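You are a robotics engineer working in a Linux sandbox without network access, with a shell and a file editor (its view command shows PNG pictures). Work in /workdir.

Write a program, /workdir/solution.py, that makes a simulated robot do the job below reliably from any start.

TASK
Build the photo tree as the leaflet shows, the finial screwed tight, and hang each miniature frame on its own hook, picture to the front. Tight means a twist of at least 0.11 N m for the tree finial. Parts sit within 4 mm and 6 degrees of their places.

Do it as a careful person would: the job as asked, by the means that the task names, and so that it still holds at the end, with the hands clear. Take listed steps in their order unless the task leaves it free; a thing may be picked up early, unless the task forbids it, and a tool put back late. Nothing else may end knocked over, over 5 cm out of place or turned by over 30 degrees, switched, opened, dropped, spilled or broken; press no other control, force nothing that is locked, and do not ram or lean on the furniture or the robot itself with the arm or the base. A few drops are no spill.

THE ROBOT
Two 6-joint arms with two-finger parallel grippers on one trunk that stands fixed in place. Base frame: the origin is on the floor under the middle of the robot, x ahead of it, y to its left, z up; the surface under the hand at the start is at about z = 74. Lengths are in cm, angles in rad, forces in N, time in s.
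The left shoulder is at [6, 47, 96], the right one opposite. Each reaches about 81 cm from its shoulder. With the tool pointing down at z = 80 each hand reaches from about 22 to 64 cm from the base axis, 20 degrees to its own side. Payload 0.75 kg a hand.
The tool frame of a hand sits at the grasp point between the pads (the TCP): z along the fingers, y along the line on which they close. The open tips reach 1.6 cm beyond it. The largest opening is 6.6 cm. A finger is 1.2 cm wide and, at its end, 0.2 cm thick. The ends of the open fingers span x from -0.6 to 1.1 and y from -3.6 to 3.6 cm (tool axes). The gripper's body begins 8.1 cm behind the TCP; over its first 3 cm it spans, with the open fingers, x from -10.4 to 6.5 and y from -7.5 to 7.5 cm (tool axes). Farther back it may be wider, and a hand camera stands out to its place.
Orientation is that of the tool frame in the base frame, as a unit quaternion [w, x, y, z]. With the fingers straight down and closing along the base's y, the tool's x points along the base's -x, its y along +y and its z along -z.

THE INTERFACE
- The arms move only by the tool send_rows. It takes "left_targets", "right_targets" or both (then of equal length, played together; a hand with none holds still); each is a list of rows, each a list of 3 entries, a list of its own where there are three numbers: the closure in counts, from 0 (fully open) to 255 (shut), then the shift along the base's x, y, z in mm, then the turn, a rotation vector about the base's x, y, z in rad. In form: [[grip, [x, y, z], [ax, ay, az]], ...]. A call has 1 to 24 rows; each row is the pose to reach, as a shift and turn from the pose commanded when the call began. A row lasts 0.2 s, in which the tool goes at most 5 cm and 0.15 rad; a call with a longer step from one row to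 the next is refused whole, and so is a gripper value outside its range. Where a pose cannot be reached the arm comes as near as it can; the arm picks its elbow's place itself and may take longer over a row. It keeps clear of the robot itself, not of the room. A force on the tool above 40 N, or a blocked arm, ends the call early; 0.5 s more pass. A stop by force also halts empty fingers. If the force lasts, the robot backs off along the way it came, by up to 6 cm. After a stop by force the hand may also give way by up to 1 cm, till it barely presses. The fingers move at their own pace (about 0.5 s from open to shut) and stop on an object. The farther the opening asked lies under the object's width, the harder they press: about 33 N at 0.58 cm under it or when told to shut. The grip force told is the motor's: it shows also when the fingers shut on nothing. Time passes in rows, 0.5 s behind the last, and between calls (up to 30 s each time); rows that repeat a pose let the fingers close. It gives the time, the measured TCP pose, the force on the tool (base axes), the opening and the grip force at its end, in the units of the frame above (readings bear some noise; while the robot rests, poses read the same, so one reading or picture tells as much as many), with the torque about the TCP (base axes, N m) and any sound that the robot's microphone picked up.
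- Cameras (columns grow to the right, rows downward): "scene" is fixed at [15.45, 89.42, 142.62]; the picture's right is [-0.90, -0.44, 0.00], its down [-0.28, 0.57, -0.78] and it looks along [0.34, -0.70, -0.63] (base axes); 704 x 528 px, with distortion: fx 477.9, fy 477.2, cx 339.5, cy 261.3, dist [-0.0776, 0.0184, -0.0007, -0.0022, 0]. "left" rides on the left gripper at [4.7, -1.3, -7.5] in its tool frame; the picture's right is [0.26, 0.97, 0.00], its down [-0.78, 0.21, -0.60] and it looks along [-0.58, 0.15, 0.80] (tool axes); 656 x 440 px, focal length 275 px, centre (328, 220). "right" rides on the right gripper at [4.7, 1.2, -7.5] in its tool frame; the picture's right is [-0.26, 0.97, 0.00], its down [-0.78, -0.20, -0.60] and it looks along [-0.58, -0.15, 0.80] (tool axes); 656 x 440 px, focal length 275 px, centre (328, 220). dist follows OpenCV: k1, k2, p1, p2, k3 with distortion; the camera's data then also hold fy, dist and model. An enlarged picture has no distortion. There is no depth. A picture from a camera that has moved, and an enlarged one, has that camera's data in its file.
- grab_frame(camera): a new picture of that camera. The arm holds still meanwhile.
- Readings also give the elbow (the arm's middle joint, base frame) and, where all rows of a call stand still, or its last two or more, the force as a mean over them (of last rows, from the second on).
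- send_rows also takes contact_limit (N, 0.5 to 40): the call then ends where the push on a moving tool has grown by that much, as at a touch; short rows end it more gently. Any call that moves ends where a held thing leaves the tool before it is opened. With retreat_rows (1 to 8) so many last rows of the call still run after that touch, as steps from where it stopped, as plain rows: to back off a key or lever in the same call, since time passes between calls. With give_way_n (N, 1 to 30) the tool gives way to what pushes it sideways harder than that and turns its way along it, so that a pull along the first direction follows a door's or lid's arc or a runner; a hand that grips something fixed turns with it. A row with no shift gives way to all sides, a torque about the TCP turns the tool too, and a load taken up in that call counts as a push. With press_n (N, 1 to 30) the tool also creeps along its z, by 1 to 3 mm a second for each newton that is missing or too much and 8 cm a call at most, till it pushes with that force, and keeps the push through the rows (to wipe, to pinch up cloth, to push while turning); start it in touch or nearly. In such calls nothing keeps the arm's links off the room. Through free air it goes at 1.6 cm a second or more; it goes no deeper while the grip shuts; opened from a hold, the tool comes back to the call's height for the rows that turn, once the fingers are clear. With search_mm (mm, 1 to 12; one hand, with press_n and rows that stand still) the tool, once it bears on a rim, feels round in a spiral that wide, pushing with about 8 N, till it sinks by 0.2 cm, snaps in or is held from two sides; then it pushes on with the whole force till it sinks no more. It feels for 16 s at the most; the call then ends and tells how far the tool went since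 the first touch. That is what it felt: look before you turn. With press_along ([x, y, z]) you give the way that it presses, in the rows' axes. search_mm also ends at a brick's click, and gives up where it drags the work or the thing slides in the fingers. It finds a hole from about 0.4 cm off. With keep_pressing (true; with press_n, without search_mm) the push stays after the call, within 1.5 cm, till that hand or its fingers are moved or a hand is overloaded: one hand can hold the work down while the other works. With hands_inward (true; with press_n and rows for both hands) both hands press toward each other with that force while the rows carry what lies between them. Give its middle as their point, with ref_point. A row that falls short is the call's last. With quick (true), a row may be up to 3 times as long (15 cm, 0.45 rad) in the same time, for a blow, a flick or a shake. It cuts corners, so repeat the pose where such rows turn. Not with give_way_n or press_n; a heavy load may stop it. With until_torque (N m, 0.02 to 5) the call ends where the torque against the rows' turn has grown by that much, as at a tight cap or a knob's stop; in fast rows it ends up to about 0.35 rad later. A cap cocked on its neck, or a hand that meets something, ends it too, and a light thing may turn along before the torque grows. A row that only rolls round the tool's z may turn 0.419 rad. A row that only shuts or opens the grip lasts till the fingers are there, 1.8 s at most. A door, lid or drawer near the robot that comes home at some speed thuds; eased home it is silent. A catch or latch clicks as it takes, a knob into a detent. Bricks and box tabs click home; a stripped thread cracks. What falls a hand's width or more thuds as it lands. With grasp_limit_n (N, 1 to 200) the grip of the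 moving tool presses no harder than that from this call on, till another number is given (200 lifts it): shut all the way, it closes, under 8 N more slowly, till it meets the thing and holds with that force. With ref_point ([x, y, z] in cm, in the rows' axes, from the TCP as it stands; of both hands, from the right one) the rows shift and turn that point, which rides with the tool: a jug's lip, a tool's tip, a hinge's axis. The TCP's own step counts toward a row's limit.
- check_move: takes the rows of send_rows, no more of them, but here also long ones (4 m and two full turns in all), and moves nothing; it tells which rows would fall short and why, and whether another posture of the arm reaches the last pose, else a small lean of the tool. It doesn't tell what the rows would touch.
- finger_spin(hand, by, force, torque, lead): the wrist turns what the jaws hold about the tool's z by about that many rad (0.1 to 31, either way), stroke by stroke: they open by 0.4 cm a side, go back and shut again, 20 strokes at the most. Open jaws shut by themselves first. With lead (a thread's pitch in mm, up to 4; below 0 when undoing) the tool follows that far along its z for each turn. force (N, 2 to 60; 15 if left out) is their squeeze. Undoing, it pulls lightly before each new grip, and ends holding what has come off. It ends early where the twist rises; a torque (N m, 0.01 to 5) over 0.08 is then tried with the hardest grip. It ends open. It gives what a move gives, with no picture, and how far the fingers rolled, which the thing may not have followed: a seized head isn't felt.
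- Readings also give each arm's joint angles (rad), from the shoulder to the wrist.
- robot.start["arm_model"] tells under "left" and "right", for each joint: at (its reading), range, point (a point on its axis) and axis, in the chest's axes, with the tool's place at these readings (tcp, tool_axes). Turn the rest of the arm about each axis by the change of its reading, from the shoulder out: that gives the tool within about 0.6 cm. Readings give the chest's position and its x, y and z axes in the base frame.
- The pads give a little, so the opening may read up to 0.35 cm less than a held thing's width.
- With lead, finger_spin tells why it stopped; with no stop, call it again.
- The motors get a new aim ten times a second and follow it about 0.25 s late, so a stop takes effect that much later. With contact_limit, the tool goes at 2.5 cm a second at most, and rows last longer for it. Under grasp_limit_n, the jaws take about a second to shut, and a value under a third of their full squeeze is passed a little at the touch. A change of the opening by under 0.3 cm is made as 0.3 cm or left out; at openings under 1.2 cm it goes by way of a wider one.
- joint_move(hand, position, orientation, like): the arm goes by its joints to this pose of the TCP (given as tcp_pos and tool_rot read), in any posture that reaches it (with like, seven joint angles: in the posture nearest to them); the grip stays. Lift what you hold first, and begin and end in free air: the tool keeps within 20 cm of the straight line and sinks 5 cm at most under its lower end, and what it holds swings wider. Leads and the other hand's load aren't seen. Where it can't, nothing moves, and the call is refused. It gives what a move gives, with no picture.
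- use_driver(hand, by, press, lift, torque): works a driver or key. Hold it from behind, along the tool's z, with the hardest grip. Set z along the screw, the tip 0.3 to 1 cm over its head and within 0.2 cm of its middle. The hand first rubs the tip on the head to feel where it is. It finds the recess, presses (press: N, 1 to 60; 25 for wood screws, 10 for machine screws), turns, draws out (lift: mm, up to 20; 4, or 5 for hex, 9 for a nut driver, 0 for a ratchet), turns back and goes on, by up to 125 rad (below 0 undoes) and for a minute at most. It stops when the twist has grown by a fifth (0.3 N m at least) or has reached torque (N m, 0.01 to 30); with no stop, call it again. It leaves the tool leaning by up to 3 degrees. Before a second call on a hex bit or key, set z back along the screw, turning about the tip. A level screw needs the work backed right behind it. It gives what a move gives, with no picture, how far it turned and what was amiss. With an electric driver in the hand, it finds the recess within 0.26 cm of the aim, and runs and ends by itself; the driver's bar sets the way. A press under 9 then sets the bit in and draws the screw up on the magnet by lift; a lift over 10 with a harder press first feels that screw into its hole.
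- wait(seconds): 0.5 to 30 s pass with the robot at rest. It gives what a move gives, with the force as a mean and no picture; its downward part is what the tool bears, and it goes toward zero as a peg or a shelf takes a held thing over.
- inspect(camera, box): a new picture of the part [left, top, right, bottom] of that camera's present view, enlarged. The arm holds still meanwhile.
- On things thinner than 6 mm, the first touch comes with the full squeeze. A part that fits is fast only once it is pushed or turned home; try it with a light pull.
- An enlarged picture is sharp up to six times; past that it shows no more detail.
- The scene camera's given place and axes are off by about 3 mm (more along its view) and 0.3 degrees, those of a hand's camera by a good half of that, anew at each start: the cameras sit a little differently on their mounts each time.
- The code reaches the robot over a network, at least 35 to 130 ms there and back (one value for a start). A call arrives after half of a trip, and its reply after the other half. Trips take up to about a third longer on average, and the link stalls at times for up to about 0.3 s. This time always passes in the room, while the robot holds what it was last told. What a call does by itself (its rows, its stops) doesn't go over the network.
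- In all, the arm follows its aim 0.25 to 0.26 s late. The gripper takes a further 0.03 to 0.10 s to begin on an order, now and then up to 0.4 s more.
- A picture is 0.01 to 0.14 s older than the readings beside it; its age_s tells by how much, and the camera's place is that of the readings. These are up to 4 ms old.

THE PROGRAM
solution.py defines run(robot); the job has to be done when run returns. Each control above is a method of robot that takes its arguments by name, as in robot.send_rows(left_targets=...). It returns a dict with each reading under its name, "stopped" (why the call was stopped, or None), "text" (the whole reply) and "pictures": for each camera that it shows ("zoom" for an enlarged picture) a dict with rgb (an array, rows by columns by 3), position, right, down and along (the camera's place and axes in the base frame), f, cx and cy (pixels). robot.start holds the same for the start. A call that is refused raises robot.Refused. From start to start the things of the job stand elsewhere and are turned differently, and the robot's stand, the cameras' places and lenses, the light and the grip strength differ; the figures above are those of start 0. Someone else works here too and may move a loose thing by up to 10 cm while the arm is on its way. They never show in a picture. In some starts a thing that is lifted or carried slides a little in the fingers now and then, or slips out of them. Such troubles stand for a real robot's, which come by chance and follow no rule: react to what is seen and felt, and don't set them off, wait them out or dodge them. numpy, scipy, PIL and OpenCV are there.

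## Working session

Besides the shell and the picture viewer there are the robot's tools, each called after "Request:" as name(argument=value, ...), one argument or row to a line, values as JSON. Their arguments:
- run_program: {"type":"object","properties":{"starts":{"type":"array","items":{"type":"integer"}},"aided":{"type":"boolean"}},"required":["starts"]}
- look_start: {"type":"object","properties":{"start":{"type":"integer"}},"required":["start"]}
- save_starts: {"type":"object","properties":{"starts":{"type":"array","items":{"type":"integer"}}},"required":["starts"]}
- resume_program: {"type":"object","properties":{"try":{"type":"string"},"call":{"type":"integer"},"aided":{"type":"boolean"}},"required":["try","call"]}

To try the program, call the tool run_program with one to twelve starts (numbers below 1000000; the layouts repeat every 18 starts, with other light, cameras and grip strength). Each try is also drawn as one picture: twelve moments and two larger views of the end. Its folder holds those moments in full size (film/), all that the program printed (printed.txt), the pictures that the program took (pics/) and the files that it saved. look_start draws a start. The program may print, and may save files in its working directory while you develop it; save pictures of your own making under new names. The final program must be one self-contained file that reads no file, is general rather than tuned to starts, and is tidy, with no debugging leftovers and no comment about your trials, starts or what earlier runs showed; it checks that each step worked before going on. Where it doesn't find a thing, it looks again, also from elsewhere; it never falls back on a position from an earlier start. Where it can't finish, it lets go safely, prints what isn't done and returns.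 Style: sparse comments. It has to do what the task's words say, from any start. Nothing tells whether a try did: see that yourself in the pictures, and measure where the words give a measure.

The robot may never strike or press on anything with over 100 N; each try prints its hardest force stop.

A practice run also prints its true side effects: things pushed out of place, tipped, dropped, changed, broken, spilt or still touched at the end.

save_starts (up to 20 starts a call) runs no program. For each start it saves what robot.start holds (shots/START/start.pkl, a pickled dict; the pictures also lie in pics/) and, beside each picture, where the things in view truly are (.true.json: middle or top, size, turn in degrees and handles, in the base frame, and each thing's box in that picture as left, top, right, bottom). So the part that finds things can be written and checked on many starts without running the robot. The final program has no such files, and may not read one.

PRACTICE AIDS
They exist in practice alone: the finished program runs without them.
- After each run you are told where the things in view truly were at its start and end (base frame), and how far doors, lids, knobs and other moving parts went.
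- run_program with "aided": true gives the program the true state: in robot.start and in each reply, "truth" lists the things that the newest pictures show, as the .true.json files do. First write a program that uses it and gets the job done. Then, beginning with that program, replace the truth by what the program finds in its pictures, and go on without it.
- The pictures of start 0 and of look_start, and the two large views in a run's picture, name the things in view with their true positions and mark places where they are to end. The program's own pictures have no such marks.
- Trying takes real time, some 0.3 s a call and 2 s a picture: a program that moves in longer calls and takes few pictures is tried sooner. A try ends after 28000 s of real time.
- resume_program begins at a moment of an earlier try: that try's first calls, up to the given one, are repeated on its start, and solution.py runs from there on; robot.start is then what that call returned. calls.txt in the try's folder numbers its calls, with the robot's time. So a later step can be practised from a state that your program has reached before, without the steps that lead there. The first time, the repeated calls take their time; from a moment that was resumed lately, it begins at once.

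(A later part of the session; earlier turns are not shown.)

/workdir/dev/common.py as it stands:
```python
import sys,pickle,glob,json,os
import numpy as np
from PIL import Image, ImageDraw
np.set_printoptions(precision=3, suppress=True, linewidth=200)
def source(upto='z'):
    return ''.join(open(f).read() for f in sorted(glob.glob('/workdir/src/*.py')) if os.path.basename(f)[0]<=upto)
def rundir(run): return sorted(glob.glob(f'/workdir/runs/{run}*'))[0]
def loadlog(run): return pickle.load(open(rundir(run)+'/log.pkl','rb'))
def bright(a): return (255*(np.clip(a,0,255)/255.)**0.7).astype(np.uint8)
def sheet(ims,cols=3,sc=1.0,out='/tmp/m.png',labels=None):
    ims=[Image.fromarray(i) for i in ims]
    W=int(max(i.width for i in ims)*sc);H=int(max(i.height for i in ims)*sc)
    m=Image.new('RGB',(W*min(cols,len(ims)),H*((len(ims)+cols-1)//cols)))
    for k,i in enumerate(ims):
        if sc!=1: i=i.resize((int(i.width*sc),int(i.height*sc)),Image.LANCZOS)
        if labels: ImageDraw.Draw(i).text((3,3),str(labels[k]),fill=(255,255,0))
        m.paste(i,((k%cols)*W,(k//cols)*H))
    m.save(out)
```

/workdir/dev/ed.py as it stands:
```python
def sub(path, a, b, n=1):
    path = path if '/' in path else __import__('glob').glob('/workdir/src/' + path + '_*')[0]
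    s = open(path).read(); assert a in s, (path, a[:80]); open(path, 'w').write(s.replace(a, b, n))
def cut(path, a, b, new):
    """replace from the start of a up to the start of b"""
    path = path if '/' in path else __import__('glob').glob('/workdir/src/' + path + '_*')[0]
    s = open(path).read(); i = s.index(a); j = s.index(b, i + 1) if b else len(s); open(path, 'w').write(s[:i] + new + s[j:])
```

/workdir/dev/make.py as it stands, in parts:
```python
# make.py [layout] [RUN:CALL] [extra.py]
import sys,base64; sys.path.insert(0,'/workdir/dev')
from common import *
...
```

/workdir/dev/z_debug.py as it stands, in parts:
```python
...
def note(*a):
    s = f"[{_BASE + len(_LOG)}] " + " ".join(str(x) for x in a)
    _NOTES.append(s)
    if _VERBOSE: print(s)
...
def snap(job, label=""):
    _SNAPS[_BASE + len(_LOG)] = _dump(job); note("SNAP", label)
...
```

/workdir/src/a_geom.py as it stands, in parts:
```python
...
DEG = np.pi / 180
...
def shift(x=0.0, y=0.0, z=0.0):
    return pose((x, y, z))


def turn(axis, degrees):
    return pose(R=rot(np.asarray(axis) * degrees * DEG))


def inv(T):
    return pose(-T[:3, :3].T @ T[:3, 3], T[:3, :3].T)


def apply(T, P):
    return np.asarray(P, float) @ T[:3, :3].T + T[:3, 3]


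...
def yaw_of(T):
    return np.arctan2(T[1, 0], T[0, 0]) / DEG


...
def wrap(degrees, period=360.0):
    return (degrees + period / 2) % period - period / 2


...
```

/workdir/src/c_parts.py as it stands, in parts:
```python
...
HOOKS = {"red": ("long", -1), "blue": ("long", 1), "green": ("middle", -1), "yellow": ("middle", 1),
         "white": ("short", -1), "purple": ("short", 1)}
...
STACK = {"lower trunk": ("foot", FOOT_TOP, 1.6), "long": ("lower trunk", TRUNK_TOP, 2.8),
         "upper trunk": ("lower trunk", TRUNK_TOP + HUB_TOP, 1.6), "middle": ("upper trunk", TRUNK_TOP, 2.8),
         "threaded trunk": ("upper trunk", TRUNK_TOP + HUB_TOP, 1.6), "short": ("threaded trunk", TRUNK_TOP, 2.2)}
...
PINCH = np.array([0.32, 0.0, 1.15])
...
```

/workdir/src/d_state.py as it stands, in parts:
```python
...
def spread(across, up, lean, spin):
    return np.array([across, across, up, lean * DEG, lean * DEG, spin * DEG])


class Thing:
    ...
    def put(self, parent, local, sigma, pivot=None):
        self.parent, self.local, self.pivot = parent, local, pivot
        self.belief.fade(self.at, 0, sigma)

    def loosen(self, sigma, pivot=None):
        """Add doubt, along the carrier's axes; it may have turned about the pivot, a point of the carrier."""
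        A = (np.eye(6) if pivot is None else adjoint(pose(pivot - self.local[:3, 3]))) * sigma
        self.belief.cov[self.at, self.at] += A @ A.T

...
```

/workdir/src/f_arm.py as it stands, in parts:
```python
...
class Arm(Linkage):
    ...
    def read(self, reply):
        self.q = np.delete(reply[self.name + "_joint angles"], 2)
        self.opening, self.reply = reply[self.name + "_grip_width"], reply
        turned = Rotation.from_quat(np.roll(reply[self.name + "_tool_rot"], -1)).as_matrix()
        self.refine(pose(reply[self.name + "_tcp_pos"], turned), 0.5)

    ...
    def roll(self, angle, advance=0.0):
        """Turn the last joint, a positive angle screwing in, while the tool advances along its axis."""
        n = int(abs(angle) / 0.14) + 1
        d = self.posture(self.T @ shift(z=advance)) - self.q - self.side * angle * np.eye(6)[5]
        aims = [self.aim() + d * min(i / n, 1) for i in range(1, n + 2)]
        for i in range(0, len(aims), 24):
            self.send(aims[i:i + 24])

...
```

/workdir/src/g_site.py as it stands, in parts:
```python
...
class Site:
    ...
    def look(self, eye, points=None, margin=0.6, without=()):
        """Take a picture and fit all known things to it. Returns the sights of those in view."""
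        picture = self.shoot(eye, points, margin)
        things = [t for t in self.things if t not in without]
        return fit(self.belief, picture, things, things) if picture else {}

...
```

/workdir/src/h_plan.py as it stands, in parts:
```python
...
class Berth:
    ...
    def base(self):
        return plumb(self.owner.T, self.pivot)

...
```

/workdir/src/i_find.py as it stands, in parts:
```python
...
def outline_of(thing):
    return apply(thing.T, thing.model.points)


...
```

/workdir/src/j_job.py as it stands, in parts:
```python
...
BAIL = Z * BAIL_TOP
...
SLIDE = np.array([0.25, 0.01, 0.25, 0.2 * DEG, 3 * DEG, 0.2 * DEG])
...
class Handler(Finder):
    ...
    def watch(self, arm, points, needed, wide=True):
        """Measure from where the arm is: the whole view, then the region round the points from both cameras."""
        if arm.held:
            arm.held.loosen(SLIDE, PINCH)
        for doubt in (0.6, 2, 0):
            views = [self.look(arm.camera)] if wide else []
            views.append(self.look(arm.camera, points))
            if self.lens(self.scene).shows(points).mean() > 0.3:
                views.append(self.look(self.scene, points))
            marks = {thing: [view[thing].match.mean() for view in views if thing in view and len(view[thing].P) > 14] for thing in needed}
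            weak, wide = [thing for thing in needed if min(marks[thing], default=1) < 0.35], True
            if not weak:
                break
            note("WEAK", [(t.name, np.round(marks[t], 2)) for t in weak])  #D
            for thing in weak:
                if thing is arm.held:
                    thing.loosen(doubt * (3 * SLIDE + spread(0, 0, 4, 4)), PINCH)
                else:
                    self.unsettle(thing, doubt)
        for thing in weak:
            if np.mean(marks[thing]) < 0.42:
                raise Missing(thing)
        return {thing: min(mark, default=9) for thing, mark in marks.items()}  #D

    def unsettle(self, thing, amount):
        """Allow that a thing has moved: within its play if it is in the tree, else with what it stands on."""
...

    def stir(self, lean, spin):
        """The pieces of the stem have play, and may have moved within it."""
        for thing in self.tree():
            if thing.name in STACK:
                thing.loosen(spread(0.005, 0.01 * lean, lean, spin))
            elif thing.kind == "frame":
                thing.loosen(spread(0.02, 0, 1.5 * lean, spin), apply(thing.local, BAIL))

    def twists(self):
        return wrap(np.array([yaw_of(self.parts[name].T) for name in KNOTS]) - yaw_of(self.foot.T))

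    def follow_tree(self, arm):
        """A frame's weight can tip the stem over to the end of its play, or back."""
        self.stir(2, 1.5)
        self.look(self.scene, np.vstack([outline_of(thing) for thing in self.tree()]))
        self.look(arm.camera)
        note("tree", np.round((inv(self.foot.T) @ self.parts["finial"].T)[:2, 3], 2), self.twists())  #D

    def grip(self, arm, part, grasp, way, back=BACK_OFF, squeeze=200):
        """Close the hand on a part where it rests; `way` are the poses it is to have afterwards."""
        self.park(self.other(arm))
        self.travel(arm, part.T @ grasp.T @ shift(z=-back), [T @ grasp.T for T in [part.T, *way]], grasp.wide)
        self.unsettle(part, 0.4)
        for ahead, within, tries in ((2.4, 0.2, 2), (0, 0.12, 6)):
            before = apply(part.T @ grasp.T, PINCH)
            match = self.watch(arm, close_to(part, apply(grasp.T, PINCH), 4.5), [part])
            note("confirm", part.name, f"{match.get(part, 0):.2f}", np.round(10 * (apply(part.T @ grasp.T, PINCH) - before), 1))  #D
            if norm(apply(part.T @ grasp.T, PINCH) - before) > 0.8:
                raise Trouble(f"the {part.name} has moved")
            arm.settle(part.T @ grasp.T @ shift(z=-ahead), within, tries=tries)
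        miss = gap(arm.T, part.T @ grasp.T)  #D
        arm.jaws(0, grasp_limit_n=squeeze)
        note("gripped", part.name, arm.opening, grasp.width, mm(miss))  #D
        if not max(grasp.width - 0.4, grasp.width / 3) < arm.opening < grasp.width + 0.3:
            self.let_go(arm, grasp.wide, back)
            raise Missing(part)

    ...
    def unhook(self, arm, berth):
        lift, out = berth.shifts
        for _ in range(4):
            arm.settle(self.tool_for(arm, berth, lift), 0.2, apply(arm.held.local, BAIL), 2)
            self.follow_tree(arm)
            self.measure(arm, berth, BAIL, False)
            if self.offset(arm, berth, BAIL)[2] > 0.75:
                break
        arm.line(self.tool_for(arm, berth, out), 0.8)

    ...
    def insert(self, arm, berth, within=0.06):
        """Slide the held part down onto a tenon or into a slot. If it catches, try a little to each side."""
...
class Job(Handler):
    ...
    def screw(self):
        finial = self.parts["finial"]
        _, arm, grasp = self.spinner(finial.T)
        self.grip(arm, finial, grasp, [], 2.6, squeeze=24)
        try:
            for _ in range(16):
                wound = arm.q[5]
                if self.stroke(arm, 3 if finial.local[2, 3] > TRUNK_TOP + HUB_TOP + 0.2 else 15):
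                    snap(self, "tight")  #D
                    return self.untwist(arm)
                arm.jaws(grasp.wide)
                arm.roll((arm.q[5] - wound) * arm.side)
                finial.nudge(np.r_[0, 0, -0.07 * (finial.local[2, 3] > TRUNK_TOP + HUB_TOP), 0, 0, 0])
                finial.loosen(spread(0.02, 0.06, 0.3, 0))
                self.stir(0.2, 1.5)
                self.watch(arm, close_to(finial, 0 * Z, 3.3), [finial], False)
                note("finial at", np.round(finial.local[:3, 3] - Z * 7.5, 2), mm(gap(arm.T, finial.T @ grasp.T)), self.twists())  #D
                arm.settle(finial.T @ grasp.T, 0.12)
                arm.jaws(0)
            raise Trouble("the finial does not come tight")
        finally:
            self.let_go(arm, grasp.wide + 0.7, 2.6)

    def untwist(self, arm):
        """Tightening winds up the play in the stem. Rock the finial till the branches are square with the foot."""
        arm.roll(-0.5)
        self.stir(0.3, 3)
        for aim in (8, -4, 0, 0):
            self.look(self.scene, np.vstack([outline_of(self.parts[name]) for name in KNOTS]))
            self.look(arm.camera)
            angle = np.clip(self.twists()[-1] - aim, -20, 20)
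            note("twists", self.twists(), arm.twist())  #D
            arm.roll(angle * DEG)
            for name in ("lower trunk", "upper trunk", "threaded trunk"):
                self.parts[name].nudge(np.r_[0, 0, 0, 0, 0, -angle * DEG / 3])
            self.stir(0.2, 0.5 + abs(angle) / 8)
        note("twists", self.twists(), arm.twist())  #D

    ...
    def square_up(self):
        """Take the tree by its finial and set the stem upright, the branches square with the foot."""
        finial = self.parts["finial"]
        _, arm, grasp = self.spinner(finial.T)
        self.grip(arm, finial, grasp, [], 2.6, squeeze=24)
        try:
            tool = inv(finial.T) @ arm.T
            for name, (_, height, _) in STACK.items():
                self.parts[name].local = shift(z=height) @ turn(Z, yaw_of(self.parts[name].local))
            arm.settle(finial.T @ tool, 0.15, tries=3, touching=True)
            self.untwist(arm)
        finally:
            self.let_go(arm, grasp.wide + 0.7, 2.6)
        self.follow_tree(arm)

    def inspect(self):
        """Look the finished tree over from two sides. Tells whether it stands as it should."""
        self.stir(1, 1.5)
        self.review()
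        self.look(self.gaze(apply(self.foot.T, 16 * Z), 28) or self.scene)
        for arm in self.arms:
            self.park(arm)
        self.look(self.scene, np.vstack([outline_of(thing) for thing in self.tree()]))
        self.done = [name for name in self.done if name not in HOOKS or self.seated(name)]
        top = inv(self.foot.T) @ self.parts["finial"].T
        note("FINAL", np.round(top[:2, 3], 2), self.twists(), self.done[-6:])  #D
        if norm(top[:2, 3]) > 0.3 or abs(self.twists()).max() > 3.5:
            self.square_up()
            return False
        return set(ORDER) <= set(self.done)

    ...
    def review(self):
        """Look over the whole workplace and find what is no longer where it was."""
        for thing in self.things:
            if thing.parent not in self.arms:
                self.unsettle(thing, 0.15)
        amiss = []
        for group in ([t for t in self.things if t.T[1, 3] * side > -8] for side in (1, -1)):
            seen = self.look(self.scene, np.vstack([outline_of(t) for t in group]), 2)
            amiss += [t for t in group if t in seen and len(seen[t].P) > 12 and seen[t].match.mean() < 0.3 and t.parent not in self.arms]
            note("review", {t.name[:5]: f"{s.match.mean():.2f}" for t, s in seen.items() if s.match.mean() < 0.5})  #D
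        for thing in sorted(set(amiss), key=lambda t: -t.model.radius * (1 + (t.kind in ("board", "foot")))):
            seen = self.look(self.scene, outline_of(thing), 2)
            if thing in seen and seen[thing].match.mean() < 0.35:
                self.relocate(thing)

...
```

```bash
cd /workdir; cat > /tmp/p.py <<'E'
import sys; sys.path.insert(0,'/workdir/dev')
from ed import *
sub('j','''            for thing in weak:
                if thing is arm.held:
                    thing.loosen(doubt * (3 * SLIDE + spread(0, 0, 4, 4)), PINCH)
                else:
                    self.unsettle(thing, doubt)
''','''            if doubt and set(weak) & set(self.tree()):
                self.follow_tree(arm.camera)
            for thing in weak:
                if thing is arm.held:
                    thing.loosen(doubt * (3 * SLIDE + spread(0, 0, 4, 4)), PINCH)
                else:
                    self.unsettle(thing, doubt)
''')
cut('j','    def stir(','    def twists(','''    def stir(self, lean, spin):
        """The pieces of the stem have play, and may have moved within it. Those of the trunk tend to tip together."""
        together = np.zeros((len(self.belief.cov), 2))
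        for thing in self.tree():
            if thing.name in STACK:
                thing.loosen(spread(0.005, 0.01 * lean, 0.5 * lean, spin))
                together[thing.at][3:] = thing.base[:2, :3].T * lean * DEG * (thing.kind == "trunk")
            elif thing.kind == "frame":
                thing.loosen(spread(0.02, 0, lean, spin), apply(thing.local, BAIL))
        self.belief.cov += together @ together.T

    def assume_upright(self):
        for thing in self.tree():
            if thing.name in STACK:
                thing.put(thing.parent, shift(z=STACK[thing.name][1]) @ turn(Z, yaw_of(thing.local)), spread(0.03, 0.03, 0.3, 1))
            elif thing.kind == "frame" and thing.berth:
                thing.put(thing.parent, thing.berth.seat, spread(0.15, 0.05, 0.5, 4), thing.pivot)

''')
cut('j','    def follow_tree(','    def grip(','''    def follow_tree(self, eye=None):
        """A frame's weight can tip the stem over to the end of its play, or back."""
        tree = self.tree()
        for afresh in (False, True, True):
            if afresh:
                self.assume_upright()
            self.stir(1.6, 1.5)
            views = [self.look(self.scene, np.vstack([outline_of(thing) for thing in tree])), self.look(eye) if eye else {}]
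            marks = [s.match.mean() for view in views for t, s in view.items() if t in tree and len(s.P) > 20]
            note("tree", np.round((inv(self.foot.T) @ tree[-1].T)[:2, 3] * 0 + (inv(self.foot.T) @ self.parts["finial"].T)[:2, 3], 2), self.twists(), np.round(sorted(marks)[:3], 2))  #D
            if min(marks, default=1) > 0.35:
                return

''')
s=open('/workdir/src/j_job.py').read().replace('self.follow_tree(arm)','self.follow_tree(arm.camera)'); open('/workdir/src/j_job.py','w').write(s)
sub('j','''            for name, (_, height, _) in STACK.items():
                self.parts[name].local = shift(z=height) @ turn(Z, yaw_of(self.parts[name].local))
''','''            self.assume_upright()
''')
sub('j','''        amiss = []
        for group''','''        if self.tree():
            self.follow_tree()
        amiss = []
        for group''')
sub('j','''        self.stir(1, 1.5)
        self.review()
''','''        self.review()
''')
E
python3 /tmp/p.py; grep -E "SNAP" runs/033_start9/notes.txt | tail -9; python3 dev/make.py 033_start9:802; grep -n "def resume\|try" dev/common.py | head
```

```text
[837] SNAP trouble
[841] SNAP white
[841] SNAP trouble
[843] SNAP white
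[843] SNAP trouble
[845] SNAP white
[845] SNAP trouble
[847] SNAP white
[847] SNAP trouble
```

Request:
resume_program(
  try="033_start9",
  call=802,
)

```text
start 9: the program ran to its end; ended at 1428 s after 114 calls; force stops 0; side effects: none; picture: runs/034_start9/film.png
truly, at the start (base frame, cm): plain trunk piece middle [54.8, 20.2, 79.1], turned -101.0 degrees; long branch middle [48.1, 40.5, 77.5], turned -11.0 degrees; plain trunk piece middle [47.9, 21.6, 79.1], turned -101.0 degrees; middle branch middle [50.9, 33.8, 77.5], turned -11.0 degrees; threaded trunk piece middle [41.1, 22.9, 78.8], turned -101.0 degrees; short branch middle [54.1, 27.1, 77.5], turned -11.0 degrees; title plate middle [36.6, -30.9, 76.0], turned -101.0 degrees; red miniature frame middle [45.0, -32.6, 78.6], turned -101.0 degrees; blue miniature frame middle [54.9, -26.1, 78.6], turned -101.0 degrees; green miniature frame middle [43.4, -40.7, 78.6], turned -101.0 degrees; yellow miniature frame middle [53.3, -34.2, 78.6], turned -101.0 degrees; white miniature frame middle [51.7, -42.4, 78.6], turned -101.0 degrees; purple miniature frame middle [46.6, -24.4, 78.6], turned -101.0 degrees; tree finial middle [34.5, 24.9, 76.1], turned 93.0 degrees; miniature board middle [44.0, -32.4, 74.8], turned -101.0 degrees; tree foot middle [50.0, -3.0, 75.8], turned -90.0 degrees
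truly, at the end (base frame, cm): plain trunk piece middle [37.1, 4.6, 88.0], turned -75.0 degrees; long branch middle [36.2, 4.3, 84.0], turned -76.0 degrees; plain trunk piece middle [37.0, 4.6, 80.5], turned -75.0 degrees; middle branch middle [36.2, 4.3, 91.5], turned -77.0 degrees; threaded trunk piece middle [37.0, 4.5, 95.2], turned -77.0 degrees; short branch middle [36.1, 4.4, 99.0], turned -78.0 degrees; title plate middle [32.9, 3.8, 76.6], turned -79.0 degrees; red miniature frame middle [32.6, 17.8, 81.5], turned -77.0 degrees; blue miniature frame middle [39.2, -9.4, 81.5], turned -76.0 degrees; green miniature frame middle [32.9, 13.3, 89.0], turned -77.0 degrees; yellow miniature frame middle [38.0, -5.0, 89.0], turned -84.0 degrees; white miniature frame middle [34.7, 9.2, 96.5], turned -78.0 degrees; purple miniature frame middle [36.6, -0.6, 96.5], turned -77.0 degrees; tree finial middle [37.0, 4.5, 100.0], turned -49.0 degrees; branch board middle [46.3, 31.5, 75.4], turned -101.0 degrees; miniature board middle [44.0, -32.3, 74.8], turned -101.0 degrees
calls 114 wall 174 cpu 19
```

```bash
cd /workdir; grep -vE "down|SNAP|candidate|confirm|measure" runs/034_start9/notes.txt | cut -c1-150 | tail -32
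```

```text
[802] plan white right goal [-1.    0.    0.    0.    0.74 -0.67] 1.1
[813] gripped white 5.09 5.2 [-0.1  0.9 -0.   0.1  0.1 -0.3]
[817] in hand white 0.63 [-0.5  1.1  1.3 -0.4 -0.8 -1. ]
[817] plan white right goal [-1.    0.02  0.01  0.01  0.73 -0.68] 0.7
[834] tree [-2.24 -1.98] [-1.8  -2.72 -2.16] [0.4  0.51 0.68]
[837] left white 0.53 [ 1.1  1.7  0.2  1.1 -0.9  0.4]
[837] plan purple right goal [-1.    0.    0.    0.    0.67 -0.74] 2.4
[847] gripped purple 5.09 5.2 [ 0.1  0.3  0.2  0.1 -0.2 -0. ]
[850] in hand purple 0.77 [ 0.3  0.8  0.2 -0.1  0.5 -0.2]
[850] plan purple right goal [-1.    0.    0.   -0.    0.68 -0.74] 1.9
[866] tree [-2.21 -2.13] [-1.66 -2.83 -2.15] [0.72 0.72 0.72]
[868] left purple 0.63 [-0.3 -1.1  0.3 -0.4  0.2 -0.1]
[870] tree [-2.23 -2.12] [-1.26 -2.45 -1.74] [0.57 0.75 0.77]
[871] review {}
[872] review {'red': '0.49'}
[876] FINAL [-2.2  -2.15] [-1.12 -2.4  -1.65] ['red', 'blue', 'green', 'yellow', 'white', 'purple']
[888] gripped finial 2.45 2.56 [ 1.2  0.4  0.5 -0.3 -0.1  0. ]
[892] twists [ 6.73  9.91 21.71] -0.24345903570539204
[895] twists [ 4.1   7.69 12.12] 0.00485584653299243
[898] twists [ 2.15 -0.31 -3.45] 0.07675491694134165
[901] twists [ 2.59  1.02 -0.57] -0.0036482946024040497
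[902] twists [2.78 1.4  0.  ] -0.0010272202828525761
[906] tree [ 0. -0.] [ 2.97  1.85 -0.05] [0.24 0.36 0.61]
[908] tree [-0.01  0.01] [2.9  1.86 0.47] [0.4  0.4  0.72]
[910] tree [-0.03  0.04] [3.07 2.14 0.57] [0.43 0.44 0.74]
[911] review {'green': '0.44', 'yello': '0.44'}
[912] review {'green': '0.41'}
[916] FINAL [ 0.01 -0.  ] [3.03 2.07 0.61] ['red', 'blue', 'green', 'yellow', 'white', 'purple']
```

```bash
cd /workdir; ls runs/034_start9 runs/034_start9/film; cat > /tmp/p.py <<'E'
import sys; sys.path.insert(0,'/workdir/dev')
from ed import *
sub('j','''                    snap(self, "tight")  #D
''','''                    snap(self, "tight")  #D
                    arm.roll(-0.5)
''')
sub('j','''        arm.roll(-0.5)
        self.stir(0.3, 3)
''','''        self.stir(0.3, 3)
''')
sub('j','''np.round((inv(self.foot.T) @ tree[-1].T)[:2, 3] * 0 + (inv''','''np.round((inv''')
sub('j','''self.twists(), self.done[-6:])  #D''','''self.twists(), [round(wrap(yaw_of(self.parts[n].T) - yaw_of(self.foot.T))) for n in HOOKS], len(self.done))  #D''')
E
python3 /tmp/p.py; python3 dev/make.py
```

```text
runs/034_start9:
calls.txt
film
film.png
fits.pkl
log.pkl
notes.txt
pics
printed.txt
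solution.py

runs/034_start9/film:
00_0s.png
01_42s.png
02_92s.png
03_173s.png
04_247s.png
05_351s.png
06_484s.png
07_665s.png
08_908s.png
09_1061s.png
10_1243s.png
11_1428s.png
```

Request:
run_program(
  starts=[1,2,3,6,7,10,13,17],
)

```text
start 1: the program ran to its end; ended at 1727 s after 1138 calls; force stops 0; side effects: none; picture: runs/035_start1/film.png
truly, at the start (base frame, cm): plain trunk piece middle [51.2, 30.7, 79.1], turned -95.0 degrees; long branch middle [44.5, 53.9, 76.3], turned 160.0 degrees; plain trunk piece middle [44.2, 31.3, 79.1], turned -95.0 degrees; middle branch middle [45.8, 43.8, 77.5], turned -5.0 degrees; threaded trunk piece middle [37.3, 31.9, 78.8], turned -95.0 degrees; short branch middle [49.5, 19.1, 75.7], turned -167.0 degrees; title plate middle [33.6, -25.5, 76.0], turned -95.0 degrees; red miniature frame middle [42.1, -26.2, 78.6], turned -95.0 degrees; blue miniature frame middle [51.3, -18.7, 78.6], turned -95.0 degrees; green miniature frame middle [41.4, -34.5, 78.6], turned -95.0 degrees; yellow miniature frame middle [50.6, -27.0, 78.6], turned -95.0 degrees; white miniature frame middle [49.8, -35.3, 78.6], turned -95.0 degrees; purple miniature frame middle [42.8, -18.0, 78.6], turned -95.0 degrees; tree finial middle [33.2, 39.6, 76.1], turned -61.0 degrees; miniature board middle [41.1, -26.1, 74.8], turned -95.0 degrees; tree foot middle [45.0, 7.0, 75.8], turned -90.0 degrees
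truly, at the end (base frame, cm): plain trunk piece middle [36.4, 6.6, 88.0], turned -75.0 degrees; long branch middle [35.6, 6.4, 84.0], turned -79.0 degrees; plain trunk piece middle [36.4, 6.6, 80.5], turned -77.0 degrees; middle branch middle [35.6, 6.4, 91.5], turned -76.0 degrees; threaded trunk piece middle [36.4, 6.6, 95.2], turned -76.0 degrees; short branch middle [35.5, 6.4, 99.0], turned -78.0 degrees; title plate middle [32.3, 5.7, 76.6], turned -78.0 degrees; red miniature frame middle [31.9, 20.0, 81.5], turned -78.0 degrees; blue miniature frame middle [37.6, -7.4, 81.5], turned -79.0 degrees; green miniature frame middle [32.2, 15.3, 89.0], turned -74.0 degrees; yellow miniature frame middle [37.2, -3.0, 89.0], turned -76.0 degrees; white miniature frame middle [33.3, 11.1, 96.5], turned -78.0 degrees; purple miniature frame middle [35.4, 1.3, 96.5], turned -78.0 degrees; tree finial middle [36.4, 6.6, 100.0], turned 163.0 degrees; tree leaflet middle [67.2, -22.7, 87.3], turned -95.0 degrees; lantern plinth middle [88.8, -38.3, 75.2], turned -73.0 degrees
TROUBLE 1138 ['purple'] Trouble('the threaded trunk is nowhere to be seen')
CRASH call:2367 < send:948 < drive:987 < go:1244 < park:1279 < recover:2282 SystemError: enough
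calls 1138 wall 1910 cpu 251

start 2: the program ran to its end; ended at 1873 s after 1392 calls; force stops 0; side effects: none; picture: runs/035_start2/film.png
truly, at the start (base frame, cm): plain trunk piece middle [54.3, 17.1, 79.1], turned -95.0 degrees; long branch middle [48.8, 40.2, 76.2], turned -11.0 degrees; plain trunk piece middle [47.4, 17.7, 79.1], turned -95.0 degrees; middle branch middle [48.9, 30.2, 77.5], turned -5.0 degrees; threaded trunk piece middle [40.4, 18.3, 78.8], turned -95.0 degrees; short branch middle [55.1, 6.3, 75.7], turned -174.0 degrees; title plate middle [39.1, -37.4, 76.0], turned -101.0 degrees; red miniature frame middle [47.5, -39.0, 78.6], turned -101.0 degrees; blue miniature frame middle [57.4, -32.4, 78.6], turned -101.0 degrees; green miniature frame middle [45.9, -47.1, 78.6], turned -101.0 degrees; yellow miniature frame middle [55.8, -40.6, 78.6], turned -101.0 degrees; white miniature frame middle [54.3, -48.7, 78.6], turned -101.0 degrees; purple miniature frame middle [49.0, -30.8, 78.6], turned -101.0 degrees; tree finial middle [36.4, 22.9, 76.1], turned -116.0 degrees; tree foot middle [50.0, -8.0, 75.8], turned -90.0 degrees; branch board middle [44.7, 27.4, 75.4], turned -95.0 degrees
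truly, at the end (base frame, cm): plain trunk piece middle [37.1, 5.9, 88.0], turned -75.0 degrees; long branch middle [36.2, 5.6, 84.0], turned -72.0 degrees; plain trunk piece middle [37.1, 5.8, 80.5], turned -75.0 degrees; middle branch middle [36.2, 5.6, 91.5], turned -75.0 degrees; threaded trunk piece middle [37.0, 5.8, 95.2], turned -75.0 degrees; short branch middle [36.1, 5.7, 99.0], turned -78.0 degrees; title plate middle [33.0, 5.0, 76.6], turned -78.0 degrees; red miniature frame middle [31.7, 18.8, 81.5], turned -69.0 degrees; blue miniature frame middle [40.0, -7.9, 81.5], turned -73.0 degrees; green miniature frame middle [33.2, 14.7, 89.0], turned -69.0 degrees; yellow miniature frame middle [38.0, -3.7, 89.0], turned -75.0 degrees; white miniature frame middle [34.0, 10.3, 96.5], turned -78.0 degrees; purple miniature frame middle [35.9, 0.5, 96.5], turned -79.0 degrees; tree finial middle [37.0, 5.8, 100.0], turned -176.0 degrees; branch board middle [44.7, 27.4, 75.4], turned -95.0 degrees; miniature board middle [46.7, -38.9, 74.8], turned -101.0 degrees
TROUBLE 57 [] Stopped('stopped in row 7 (right hand): the held thing left the tool; the commanded pose is now the 
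TROUBLE 673 ['finial'] Trouble('the red has moved')
TROUBLE 944 ['yellow'] Trouble('the white does not sit right')
Not done: the tree does not stand square
calls 1392 wall 2297 cpu 262

start 3: the program ran to its end; ended at 415 s after 228 calls; force stops 0; side effects: pt trunk0 is still touched; picture: runs/035_start3/film.png
truly, at the start (base frame, cm): plain trunk piece middle [53.2, 36.1, 79.1], turned -104.0 degrees; long branch middle [47.6, 56.7, 77.5], turned -14.0 degrees; plain trunk piece middle [46.5, 37.8, 79.1], turned -104.0 degrees; middle branch middle [50.0, 49.9, 77.5], turned -14.0 degrees; threaded trunk piece middle [39.7, 39.5, 78.8], turned -104.0 degrees; short branch middle [62.0, 38.9, 75.7], turned -20.0 degrees; title plate middle [37.1, -16.6, 76.0], turned -96.0 degrees; red miniature frame middle [45.5, -17.5, 78.6], turned -96.0 degrees; blue miniature frame middle [54.8, -10.2, 78.6], turned -96.0 degrees; green miniature frame middle [44.6, -25.8, 78.6], turned -96.0 degrees; yellow miniature frame middle [54.0, -18.4, 78.6], turned -96.0 degrees; white miniature frame middle [53.1, -26.7, 78.6], turned -96.0 degrees; purple miniature frame middle [46.4, -9.3, 78.6], turned -96.0 degrees; tree finial middle [35.4, 45.0, 76.1], turned -119.0 degrees; miniature board middle [44.5, -17.4, 74.8], turned -96.0 degrees; tree foot middle [50.0, 12.0, 75.8], turned -90.0 degrees
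truly, at the end (base frame, cm): plain trunk piece middle [37.8, 8.8, 92.2], turned -70.0 degrees; long branch middle [37.0, 8.8, 84.0], turned -69.0 degrees; plain trunk piece middle [37.9, 9.1, 80.6], turned -69.0 degrees; middle branch middle [50.0, 49.9, 77.5], turned -14.0 degrees; threaded trunk piece middle [39.7, 39.5, 78.8], turned -104.0 degrees; short branch middle [62.0, 38.9, 75.7], turned -20.0 degrees; title plate middle [37.1, -16.6, 76.0], turned -96.0 degrees; blue miniature frame middle [54.8, -10.2, 78.6], turned -96.0 degrees; green miniature frame middle [44.6, -25.8, 78.6], turned -96.0 degrees; yellow miniature frame middle [54.0, -18.4, 78.6], turned -96.0 degrees; white miniature frame middle [53.1, -26.7, 78.6], turned -96.0 degrees; tree finial middle [35.4, 45.0, 76.1], turned -119.0 degrees; tree foot middle [37.8, 9.1, 75.8], turned -70.0 degrees; tree leaflet middle [71.9, -12.2, 87.3], turned -94.0 degrees; lantern plinth middle [93.6, -37.5, 75.2], turned -80.0 degrees; miniature board middle [44.5, -17.4, 74.8], turned -96.0 degrees
TROUBLE 167 ['long'] lower trunk
TROUBLE 228 ['long'] Trouble('the lower trunk is nowhere to be seen')
CRASH call:2367 < send:948 < drive:987 < go:1244 < park:1279 < recover:2282 SystemError: enough
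calls 228 wall 560 cpu 102

start 6: the program ran to its end; ended at 1898 s after 1301 calls; force stops 1, the hardest at 47 N; side effects: none; picture: runs/035_start6/film.png
truly, at the start (base frame, cm): plain trunk piece middle [62.6, 17.3, 79.1], turned -94.0 degrees; long branch middle [53.5, 36.6, 77.5], turned -4.0 degrees; plain trunk piece middle [55.6, 17.8, 79.1], turned -94.0 degrees; middle branch middle [57.0, 30.3, 77.5], turned -4.0 degrees; threaded trunk piece middle [48.6, 18.3, 78.8], turned -94.0 degrees; short branch middle [68.7, 11.5, 75.7], turned 97.0 degrees; title plate middle [42.7, -35.6, 76.0], turned -87.0 degrees; red miniature frame middle [51.2, -35.2, 78.6], turned -87.0 degrees; blue miniature frame middle [59.3, -26.6, 78.6], turned -87.0 degrees; green miniature frame middle [51.5, -43.5, 78.6], turned -87.0 degrees; yellow miniature frame middle [59.6, -34.9, 78.6], turned -87.0 degrees; white miniature frame middle [60.0, -43.1, 78.6], turned -87.0 degrees; purple miniature frame middle [50.8, -27.0, 78.6], turned -87.0 degrees; tree finial middle [39.8, 19.7, 76.1], turned 14.0 degrees; miniature board middle [50.2, -35.3, 74.8], turned -87.0 degrees; tree foot middle [55.0, -3.0, 75.8], turned -90.0 degrees
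truly, at the end (base frame, cm): plain trunk piece middle [38.7, 7.2, 88.0], turned -66.0 degrees; long branch middle [37.9, 6.9, 84.0], turned -67.0 degrees; plain trunk piece middle [38.8, 7.3, 80.5], turned -66.0 degrees; middle branch middle [37.9, 6.9, 91.5], turned -68.0 degrees; threaded trunk piece middle [38.7, 7.2, 95.2], turned -66.0 degrees; short branch middle [37.9, 6.9, 99.0], turned -70.0 degrees; title plate middle [34.8, 5.8, 76.6], turned -68.0 degrees; red miniature frame middle [32.1, 19.6, 81.5], turned -67.0 degrees; blue miniature frame middle [43.1, -6.1, 81.5], turned -67.0 degrees; green miniature frame middle [33.9, 15.5, 89.0], turned -67.0 degrees; yellow miniature frame middle [41.1, -2.1, 89.0], turned -76.0 degrees; white miniature frame middle [35.7, 11.5, 96.5], turned -70.0 degrees; purple miniature frame middle [39.0, 2.0, 96.5], turned -71.0 degrees; tree finial middle [38.7, 7.2, 100.0], turned 50.0 degrees; branch board middle [52.6, 27.9, 75.4], turned -94.0 degrees; tree foot middle [38.8, 7.3, 75.8], turned -69.0 degrees
TROUBLE 65 [] Stopped('stopped in row 24 (right hand): the held thing left the tool; the commanded pose is now the
TROUBLE 455 ['short'] Trouble('the plate does not go in')
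TROUBLE 540 ['short'] Trouble('the plate does not go in')
TROUBLE 628 ['short'] Trouble('the plate does not go in')
TROUBLE 654 ['plate'] Stopped('stopped in row 18 (left hand): the force on the tool passed its limit at 47 N (the readings
TROUBLE 729 ['plate'] finial
calls 1301 wall 2292 cpu 185

start 7: the program ran to its end; ended at 1214 s after 891 calls; force stops 0; side effects: none; picture: runs/035_start7/film.png
truly, at the start (base frame, cm): plain trunk piece middle [56.6, 27.5, 79.1], turned -84.0 degrees; long branch middle [45.3, 52.2, 75.0], turned 178.0 degrees; plain trunk piece middle [49.6, 26.8, 79.1], turned -84.0 degrees; middle branch middle [48.9, 39.4, 77.5], turned 6.0 degrees; threaded trunk piece middle [42.7, 26.1, 78.8], turned -84.0 degrees; short branch middle [61.1, 33.3, 76.3], turned 174.0 degrees; title plate middle [37.6, -29.5, 76.0], turned -93.0 degrees; red miniature frame middle [46.0, -29.9, 78.6], turned -93.0 degrees; blue miniature frame middle [55.0, -22.1, 78.6], turned -93.0 degrees; green miniature frame middle [45.6, -38.2, 78.6], turned -93.0 degrees; yellow miniature frame middle [54.5, -30.3, 78.6], turned -93.0 degrees; white miniature frame middle [54.1, -38.6, 78.6], turned -93.0 degrees; purple miniature frame middle [46.5, -21.6, 78.6], turned -93.0 degrees; tree finial middle [36.7, 24.3, 76.1], turned 51.0 degrees; tree foot middle [50.0, 2.0, 75.8], turned -90.0 degrees; miniature board middle [45.0, -29.8, 74.8], turned -93.0 degrees
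truly, at the end (base frame, cm): plain trunk piece middle [36.2, 6.0, 88.0], turned -75.0 degrees; long branch middle [35.3, 5.8, 84.0], turned -79.0 degrees; plain trunk piece middle [36.2, 6.0, 80.5], turned -79.0 degrees; middle branch middle [35.3, 5.8, 91.5], turned -78.0 degrees; threaded trunk piece middle [36.2, 6.0, 95.2], turned -76.0 degrees; short branch middle [35.3, 5.8, 99.0], turned -79.0 degrees; title plate middle [32.1, 5.0, 76.6], turned -78.0 degrees; red miniature frame middle [32.2, 19.4, 81.5], turned -78.0 degrees; blue miniature frame middle [37.7, -8.0, 81.5], turned -79.0 degrees; green miniature frame middle [33.0, 15.0, 89.0], turned -78.0 degrees; yellow miniature frame middle [36.8, -3.6, 89.0], turned -78.0 degrees; white miniature frame middle [33.9, 10.6, 96.5], turned -78.0 degrees; purple miniature frame middle [35.8, 0.8, 96.5], turned -79.0 degrees; tree finial middle [36.1, 6.0, 100.0], turned 27.0 degrees; branch board middle [45.2, 35.9, 75.4], turned -84.0 degrees; miniature board middle [45.3, -30.0, 74.8], turned -93.0 degrees
TROUBLE 116 ['lower trunk'] Stopped('stopped in row 6 (left hand): the held thing left the tool; the commanded pose is now the m
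calls 891 wall 1495 cpu 160

start 10: the program ran to its end; ended at 1215 s after 897 calls; force stops 0; side effects: none; picture: runs/035_start10/film.png
truly, at the start (base frame, cm): plain trunk piece middle [55.8, 28.4, 79.1], turned -94.0 degrees; long branch middle [46.2, 50.2, 76.3], turned -33.0 degrees; plain trunk piece middle [48.8, 28.9, 79.1], turned -94.0 degrees; middle branch middle [38.2, 34.8, 76.3], turned 175.0 degrees; threaded trunk piece middle [41.8, 29.5, 78.8], turned -94.0 degrees; short branch middle [57.3, 22.4, 75.7], turned 169.0 degrees; title plate middle [36.6, -31.4, 76.0], turned -95.0 degrees; red miniature frame middle [45.0, -32.2, 78.6], turned -95.0 degrees; blue miniature frame middle [54.2, -24.7, 78.6], turned -95.0 degrees; green miniature frame middle [44.3, -40.5, 78.6], turned -95.0 degrees; yellow miniature frame middle [53.5, -32.9, 78.6], turned -95.0 degrees; white miniature frame middle [52.8, -41.2, 78.6], turned -95.0 degrees; purple miniature frame middle [45.8, -23.9, 78.6], turned -95.0 degrees; tree finial middle [36.2, 21.6, 75.5], turned 67.0 degrees; miniature board middle [44.0, -32.1, 74.8], turned -95.0 degrees; tree foot middle [50.0, 2.0, 75.8], turned -90.0 degrees
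truly, at the end (base frame, cm): plain trunk piece middle [36.2, 5.7, 80.5], turned -77.0 degrees; long branch middle [35.3, 5.5, 84.0], turned -77.0 degrees; plain trunk piece middle [36.2, 5.7, 88.0], turned -77.0 degrees; middle branch middle [35.3, 5.6, 91.5], turned -80.0 degrees; threaded trunk piece middle [36.2, 5.8, 95.2], turned -77.0 degrees; short branch middle [35.3, 5.6, 99.0], turned -77.0 degrees; title plate middle [32.1, 4.9, 76.6], turned -78.0 degrees; red miniature frame middle [31.9, 19.1, 81.5], turned -77.0 degrees; blue miniature frame middle [38.0, -8.3, 81.5], turned -77.0 degrees; green miniature frame middle [33.4, 14.9, 89.0], turned -78.0 degrees; yellow miniature frame middle [36.6, -3.8, 89.0], turned -81.0 degrees; white miniature frame middle [34.0, 10.4, 96.5], turned -78.0 degrees; purple miniature frame middle [36.1, 0.6, 96.5], turned -77.0 degrees; tree finial middle [36.2, 5.8, 100.0], turned 91.0 degrees; branch board middle [46.1, 38.7, 75.4], turned -94.0 degrees; miniature board middle [44.0, -32.1, 74.8], turned -95.0 degrees
TROUBLE 216 ['upper trunk'] Trouble('the middle has moved')
calls 897 wall 1526 cpu 158

start 13: the program ran to its end; ended at 1445 s after 1048 calls; force stops 0; side effects: none; picture: runs/035_start13/film.png
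truly, at the start (base frame, cm): plain trunk piece middle [60.1, 19.2, 79.1], turned -95.0 degrees; long branch middle [50.0, 45.6, 75.0], turned -174.0 degrees; plain trunk piece middle [53.1, 19.8, 79.1], turned -95.0 degrees; middle branch middle [54.7, 32.4, 77.5], turned -5.0 degrees; threaded trunk piece middle [46.1, 20.4, 78.8], turned -95.0 degrees; short branch middle [68.3, 20.8, 75.0], turned 80.0 degrees; title plate middle [42.1, -40.6, 76.0], turned -93.0 degrees; red miniature frame middle [50.6, -41.0, 78.6], turned -93.0 degrees; blue miniature frame middle [59.5, -33.1, 78.6], turned -93.0 degrees; green miniature frame middle [50.2, -49.3, 78.6], turned -93.0 degrees; yellow miniature frame middle [59.1, -41.4, 78.6], turned -93.0 degrees; white miniature frame middle [58.7, -49.7, 78.6], turned -93.0 degrees; purple miniature frame middle [51.0, -32.7, 78.6], turned -93.0 degrees; tree finial middle [41.4, 21.2, 76.1], turned -152.0 degrees; miniature board middle [49.6, -41.0, 74.8], turned -93.0 degrees; tree foot middle [55.0, -8.0, 75.8], turned -90.0 degrees
truly, at the end (base frame, cm): plain trunk piece middle [39.0, 7.6, 80.5], turned -69.0 degrees; long branch middle [38.1, 7.3, 84.0], turned -72.0 degrees; plain trunk piece middle [39.0, 7.5, 88.0], turned -69.0 degrees; middle branch middle [38.2, 7.3, 91.5], turned -71.0 degrees; threaded trunk piece middle [39.0, 7.5, 95.2], turned -69.0 degrees; short branch middle [38.2, 7.2, 99.0], turned -71.0 degrees; title plate middle [35.1, 6.1, 76.6], turned -71.0 degrees; red miniature frame middle [33.4, 20.4, 81.5], turned -72.0 degrees; blue miniature frame middle [42.2, -6.1, 81.5], turned -72.0 degrees; green miniature frame middle [34.7, 16.1, 89.0], turned -71.0 degrees; yellow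 miniature frame middle [40.2, -2.1, 89.0], turned -73.0 degrees; white miniature frame middle [36.1, 11.8, 96.5], turned -71.0 degrees; purple miniature frame middle [39.4, 2.4, 96.5], turned -72.0 degrees; tree finial middle [39.0, 7.5, 100.0], turned 96.0 degrees; miniature board middle [49.7, -40.8, 74.8], turned -93.0 degrees; branch board middle [50.3, 29.6, 75.4], turned -95.0 degrees
TROUBLE 342 ['threaded trunk'] short
TROUBLE 364 ['threaded trunk'] short
TROUBLE 393 ['threaded trunk'] short
calls 1048 wall 1730 cpu 194

start 17: the program ran to its end; ended at 1334 s after 919 calls; force stops 0; side effects: none; picture: runs/035_start17/film.png
truly, at the start (base frame, cm): plain trunk piece middle [51.1, 26.0, 79.1], turned -95.0 degrees; long branch middle [31.0, 48.8, 76.3], turned -91.0 degrees; plain trunk piece middle [44.2, 26.7, 79.1], turned -95.0 degrees; middle branch middle [47.4, 48.5, 76.3], turned 116.0 degrees; threaded trunk piece middle [37.2, 27.4, 78.8], turned -95.0 degrees; short branch middle [49.9, 28.7, 76.2], turned 167.0 degrees; title plate middle [31.5, -27.0, 76.0], turned -90.0 degrees; red miniature frame middle [40.0, -27.0, 78.6], turned -90.0 degrees; blue miniature frame middle [48.5, -18.7, 78.6], turned -90.0 degrees; green miniature frame middle [39.9, -35.3, 78.6], turned -90.0 degrees; yellow miniature frame middle [48.5, -27.0, 78.6], turned -90.0 degrees; white miniature frame middle [48.4, -35.3, 78.6], turned -90.0 degrees; purple miniature frame middle [40.0, -18.7, 78.6], turned -90.0 degrees; tree finial middle [30.4, 26.6, 76.1], turned -48.0 degrees; tree foot middle [45.0, 7.0, 75.8], turned -90.0 degrees; branch board middle [41.6, 36.5, 75.4], turned -95.0 degrees
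truly, at the end (base frame, cm): plain trunk piece middle [36.8, 5.9, 88.0], turned -78.0 degrees; long branch middle [35.9, 5.7, 84.0], turned -79.0 degrees; plain trunk piece middle [36.8, 5.9, 80.5], turned -78.0 degrees; middle branch middle [35.9, 5.7, 91.5], turned -81.0 degrees; threaded trunk piece middle [36.7, 5.9, 95.2], turned -78.0 degrees; short branch middle [35.8, 5.7, 99.0], turned -81.0 degrees; title plate middle [32.7, 5.1, 76.6], turned -79.0 degrees; red miniature frame middle [33.0, 19.5, 81.5], turned -79.0 degrees; blue miniature frame middle [37.9, -8.1, 81.5], turned -79.0 degrees; green miniature frame middle [33.9, 15.1, 89.0], turned -80.0 degrees; yellow miniature frame middle [36.9, -3.7, 89.0], turned -85.0 degrees; white miniature frame middle [34.7, 10.6, 96.5], turned -80.0 degrees; purple miniature frame middle [36.2, 0.7, 96.5], turned -81.0 degrees; tree finial middle [36.7, 5.9, 100.0], turned 119.0 degrees; miniature board middle [38.9, -27.5, 74.8], turned -90.0 degrees; branch board middle [41.6, 36.5, 75.4], turned -95.0 degrees
calls 919 wall 1618 cpu 156
```

```bash
cd /workdir; ls runs | tail -12; wc -l src/*.py; ls runs/035_start3
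```

```text
033_start7
033_start8
033_start9
034_start9
035_start1
035_start10
035_start13
035_start17
035_start2
035_start3
035_start6
035_start7
   132 src/a_geom.py
   147 src/b_models.py
    98 src/c_parts.py
    85 src/d_state.py
   185 src/e_vision.py
   112 src/e_wide.py
   299 src/f_arm.py
   223 src/g_site.py
   205 src/h_plan.py
   221 src/i_find.py
   623 src/j_job.py
  2330 total
calls.txt
film
film.png
fits.pkl
log.pkl
notes.txt
pics
printed.txt
solution.py
```

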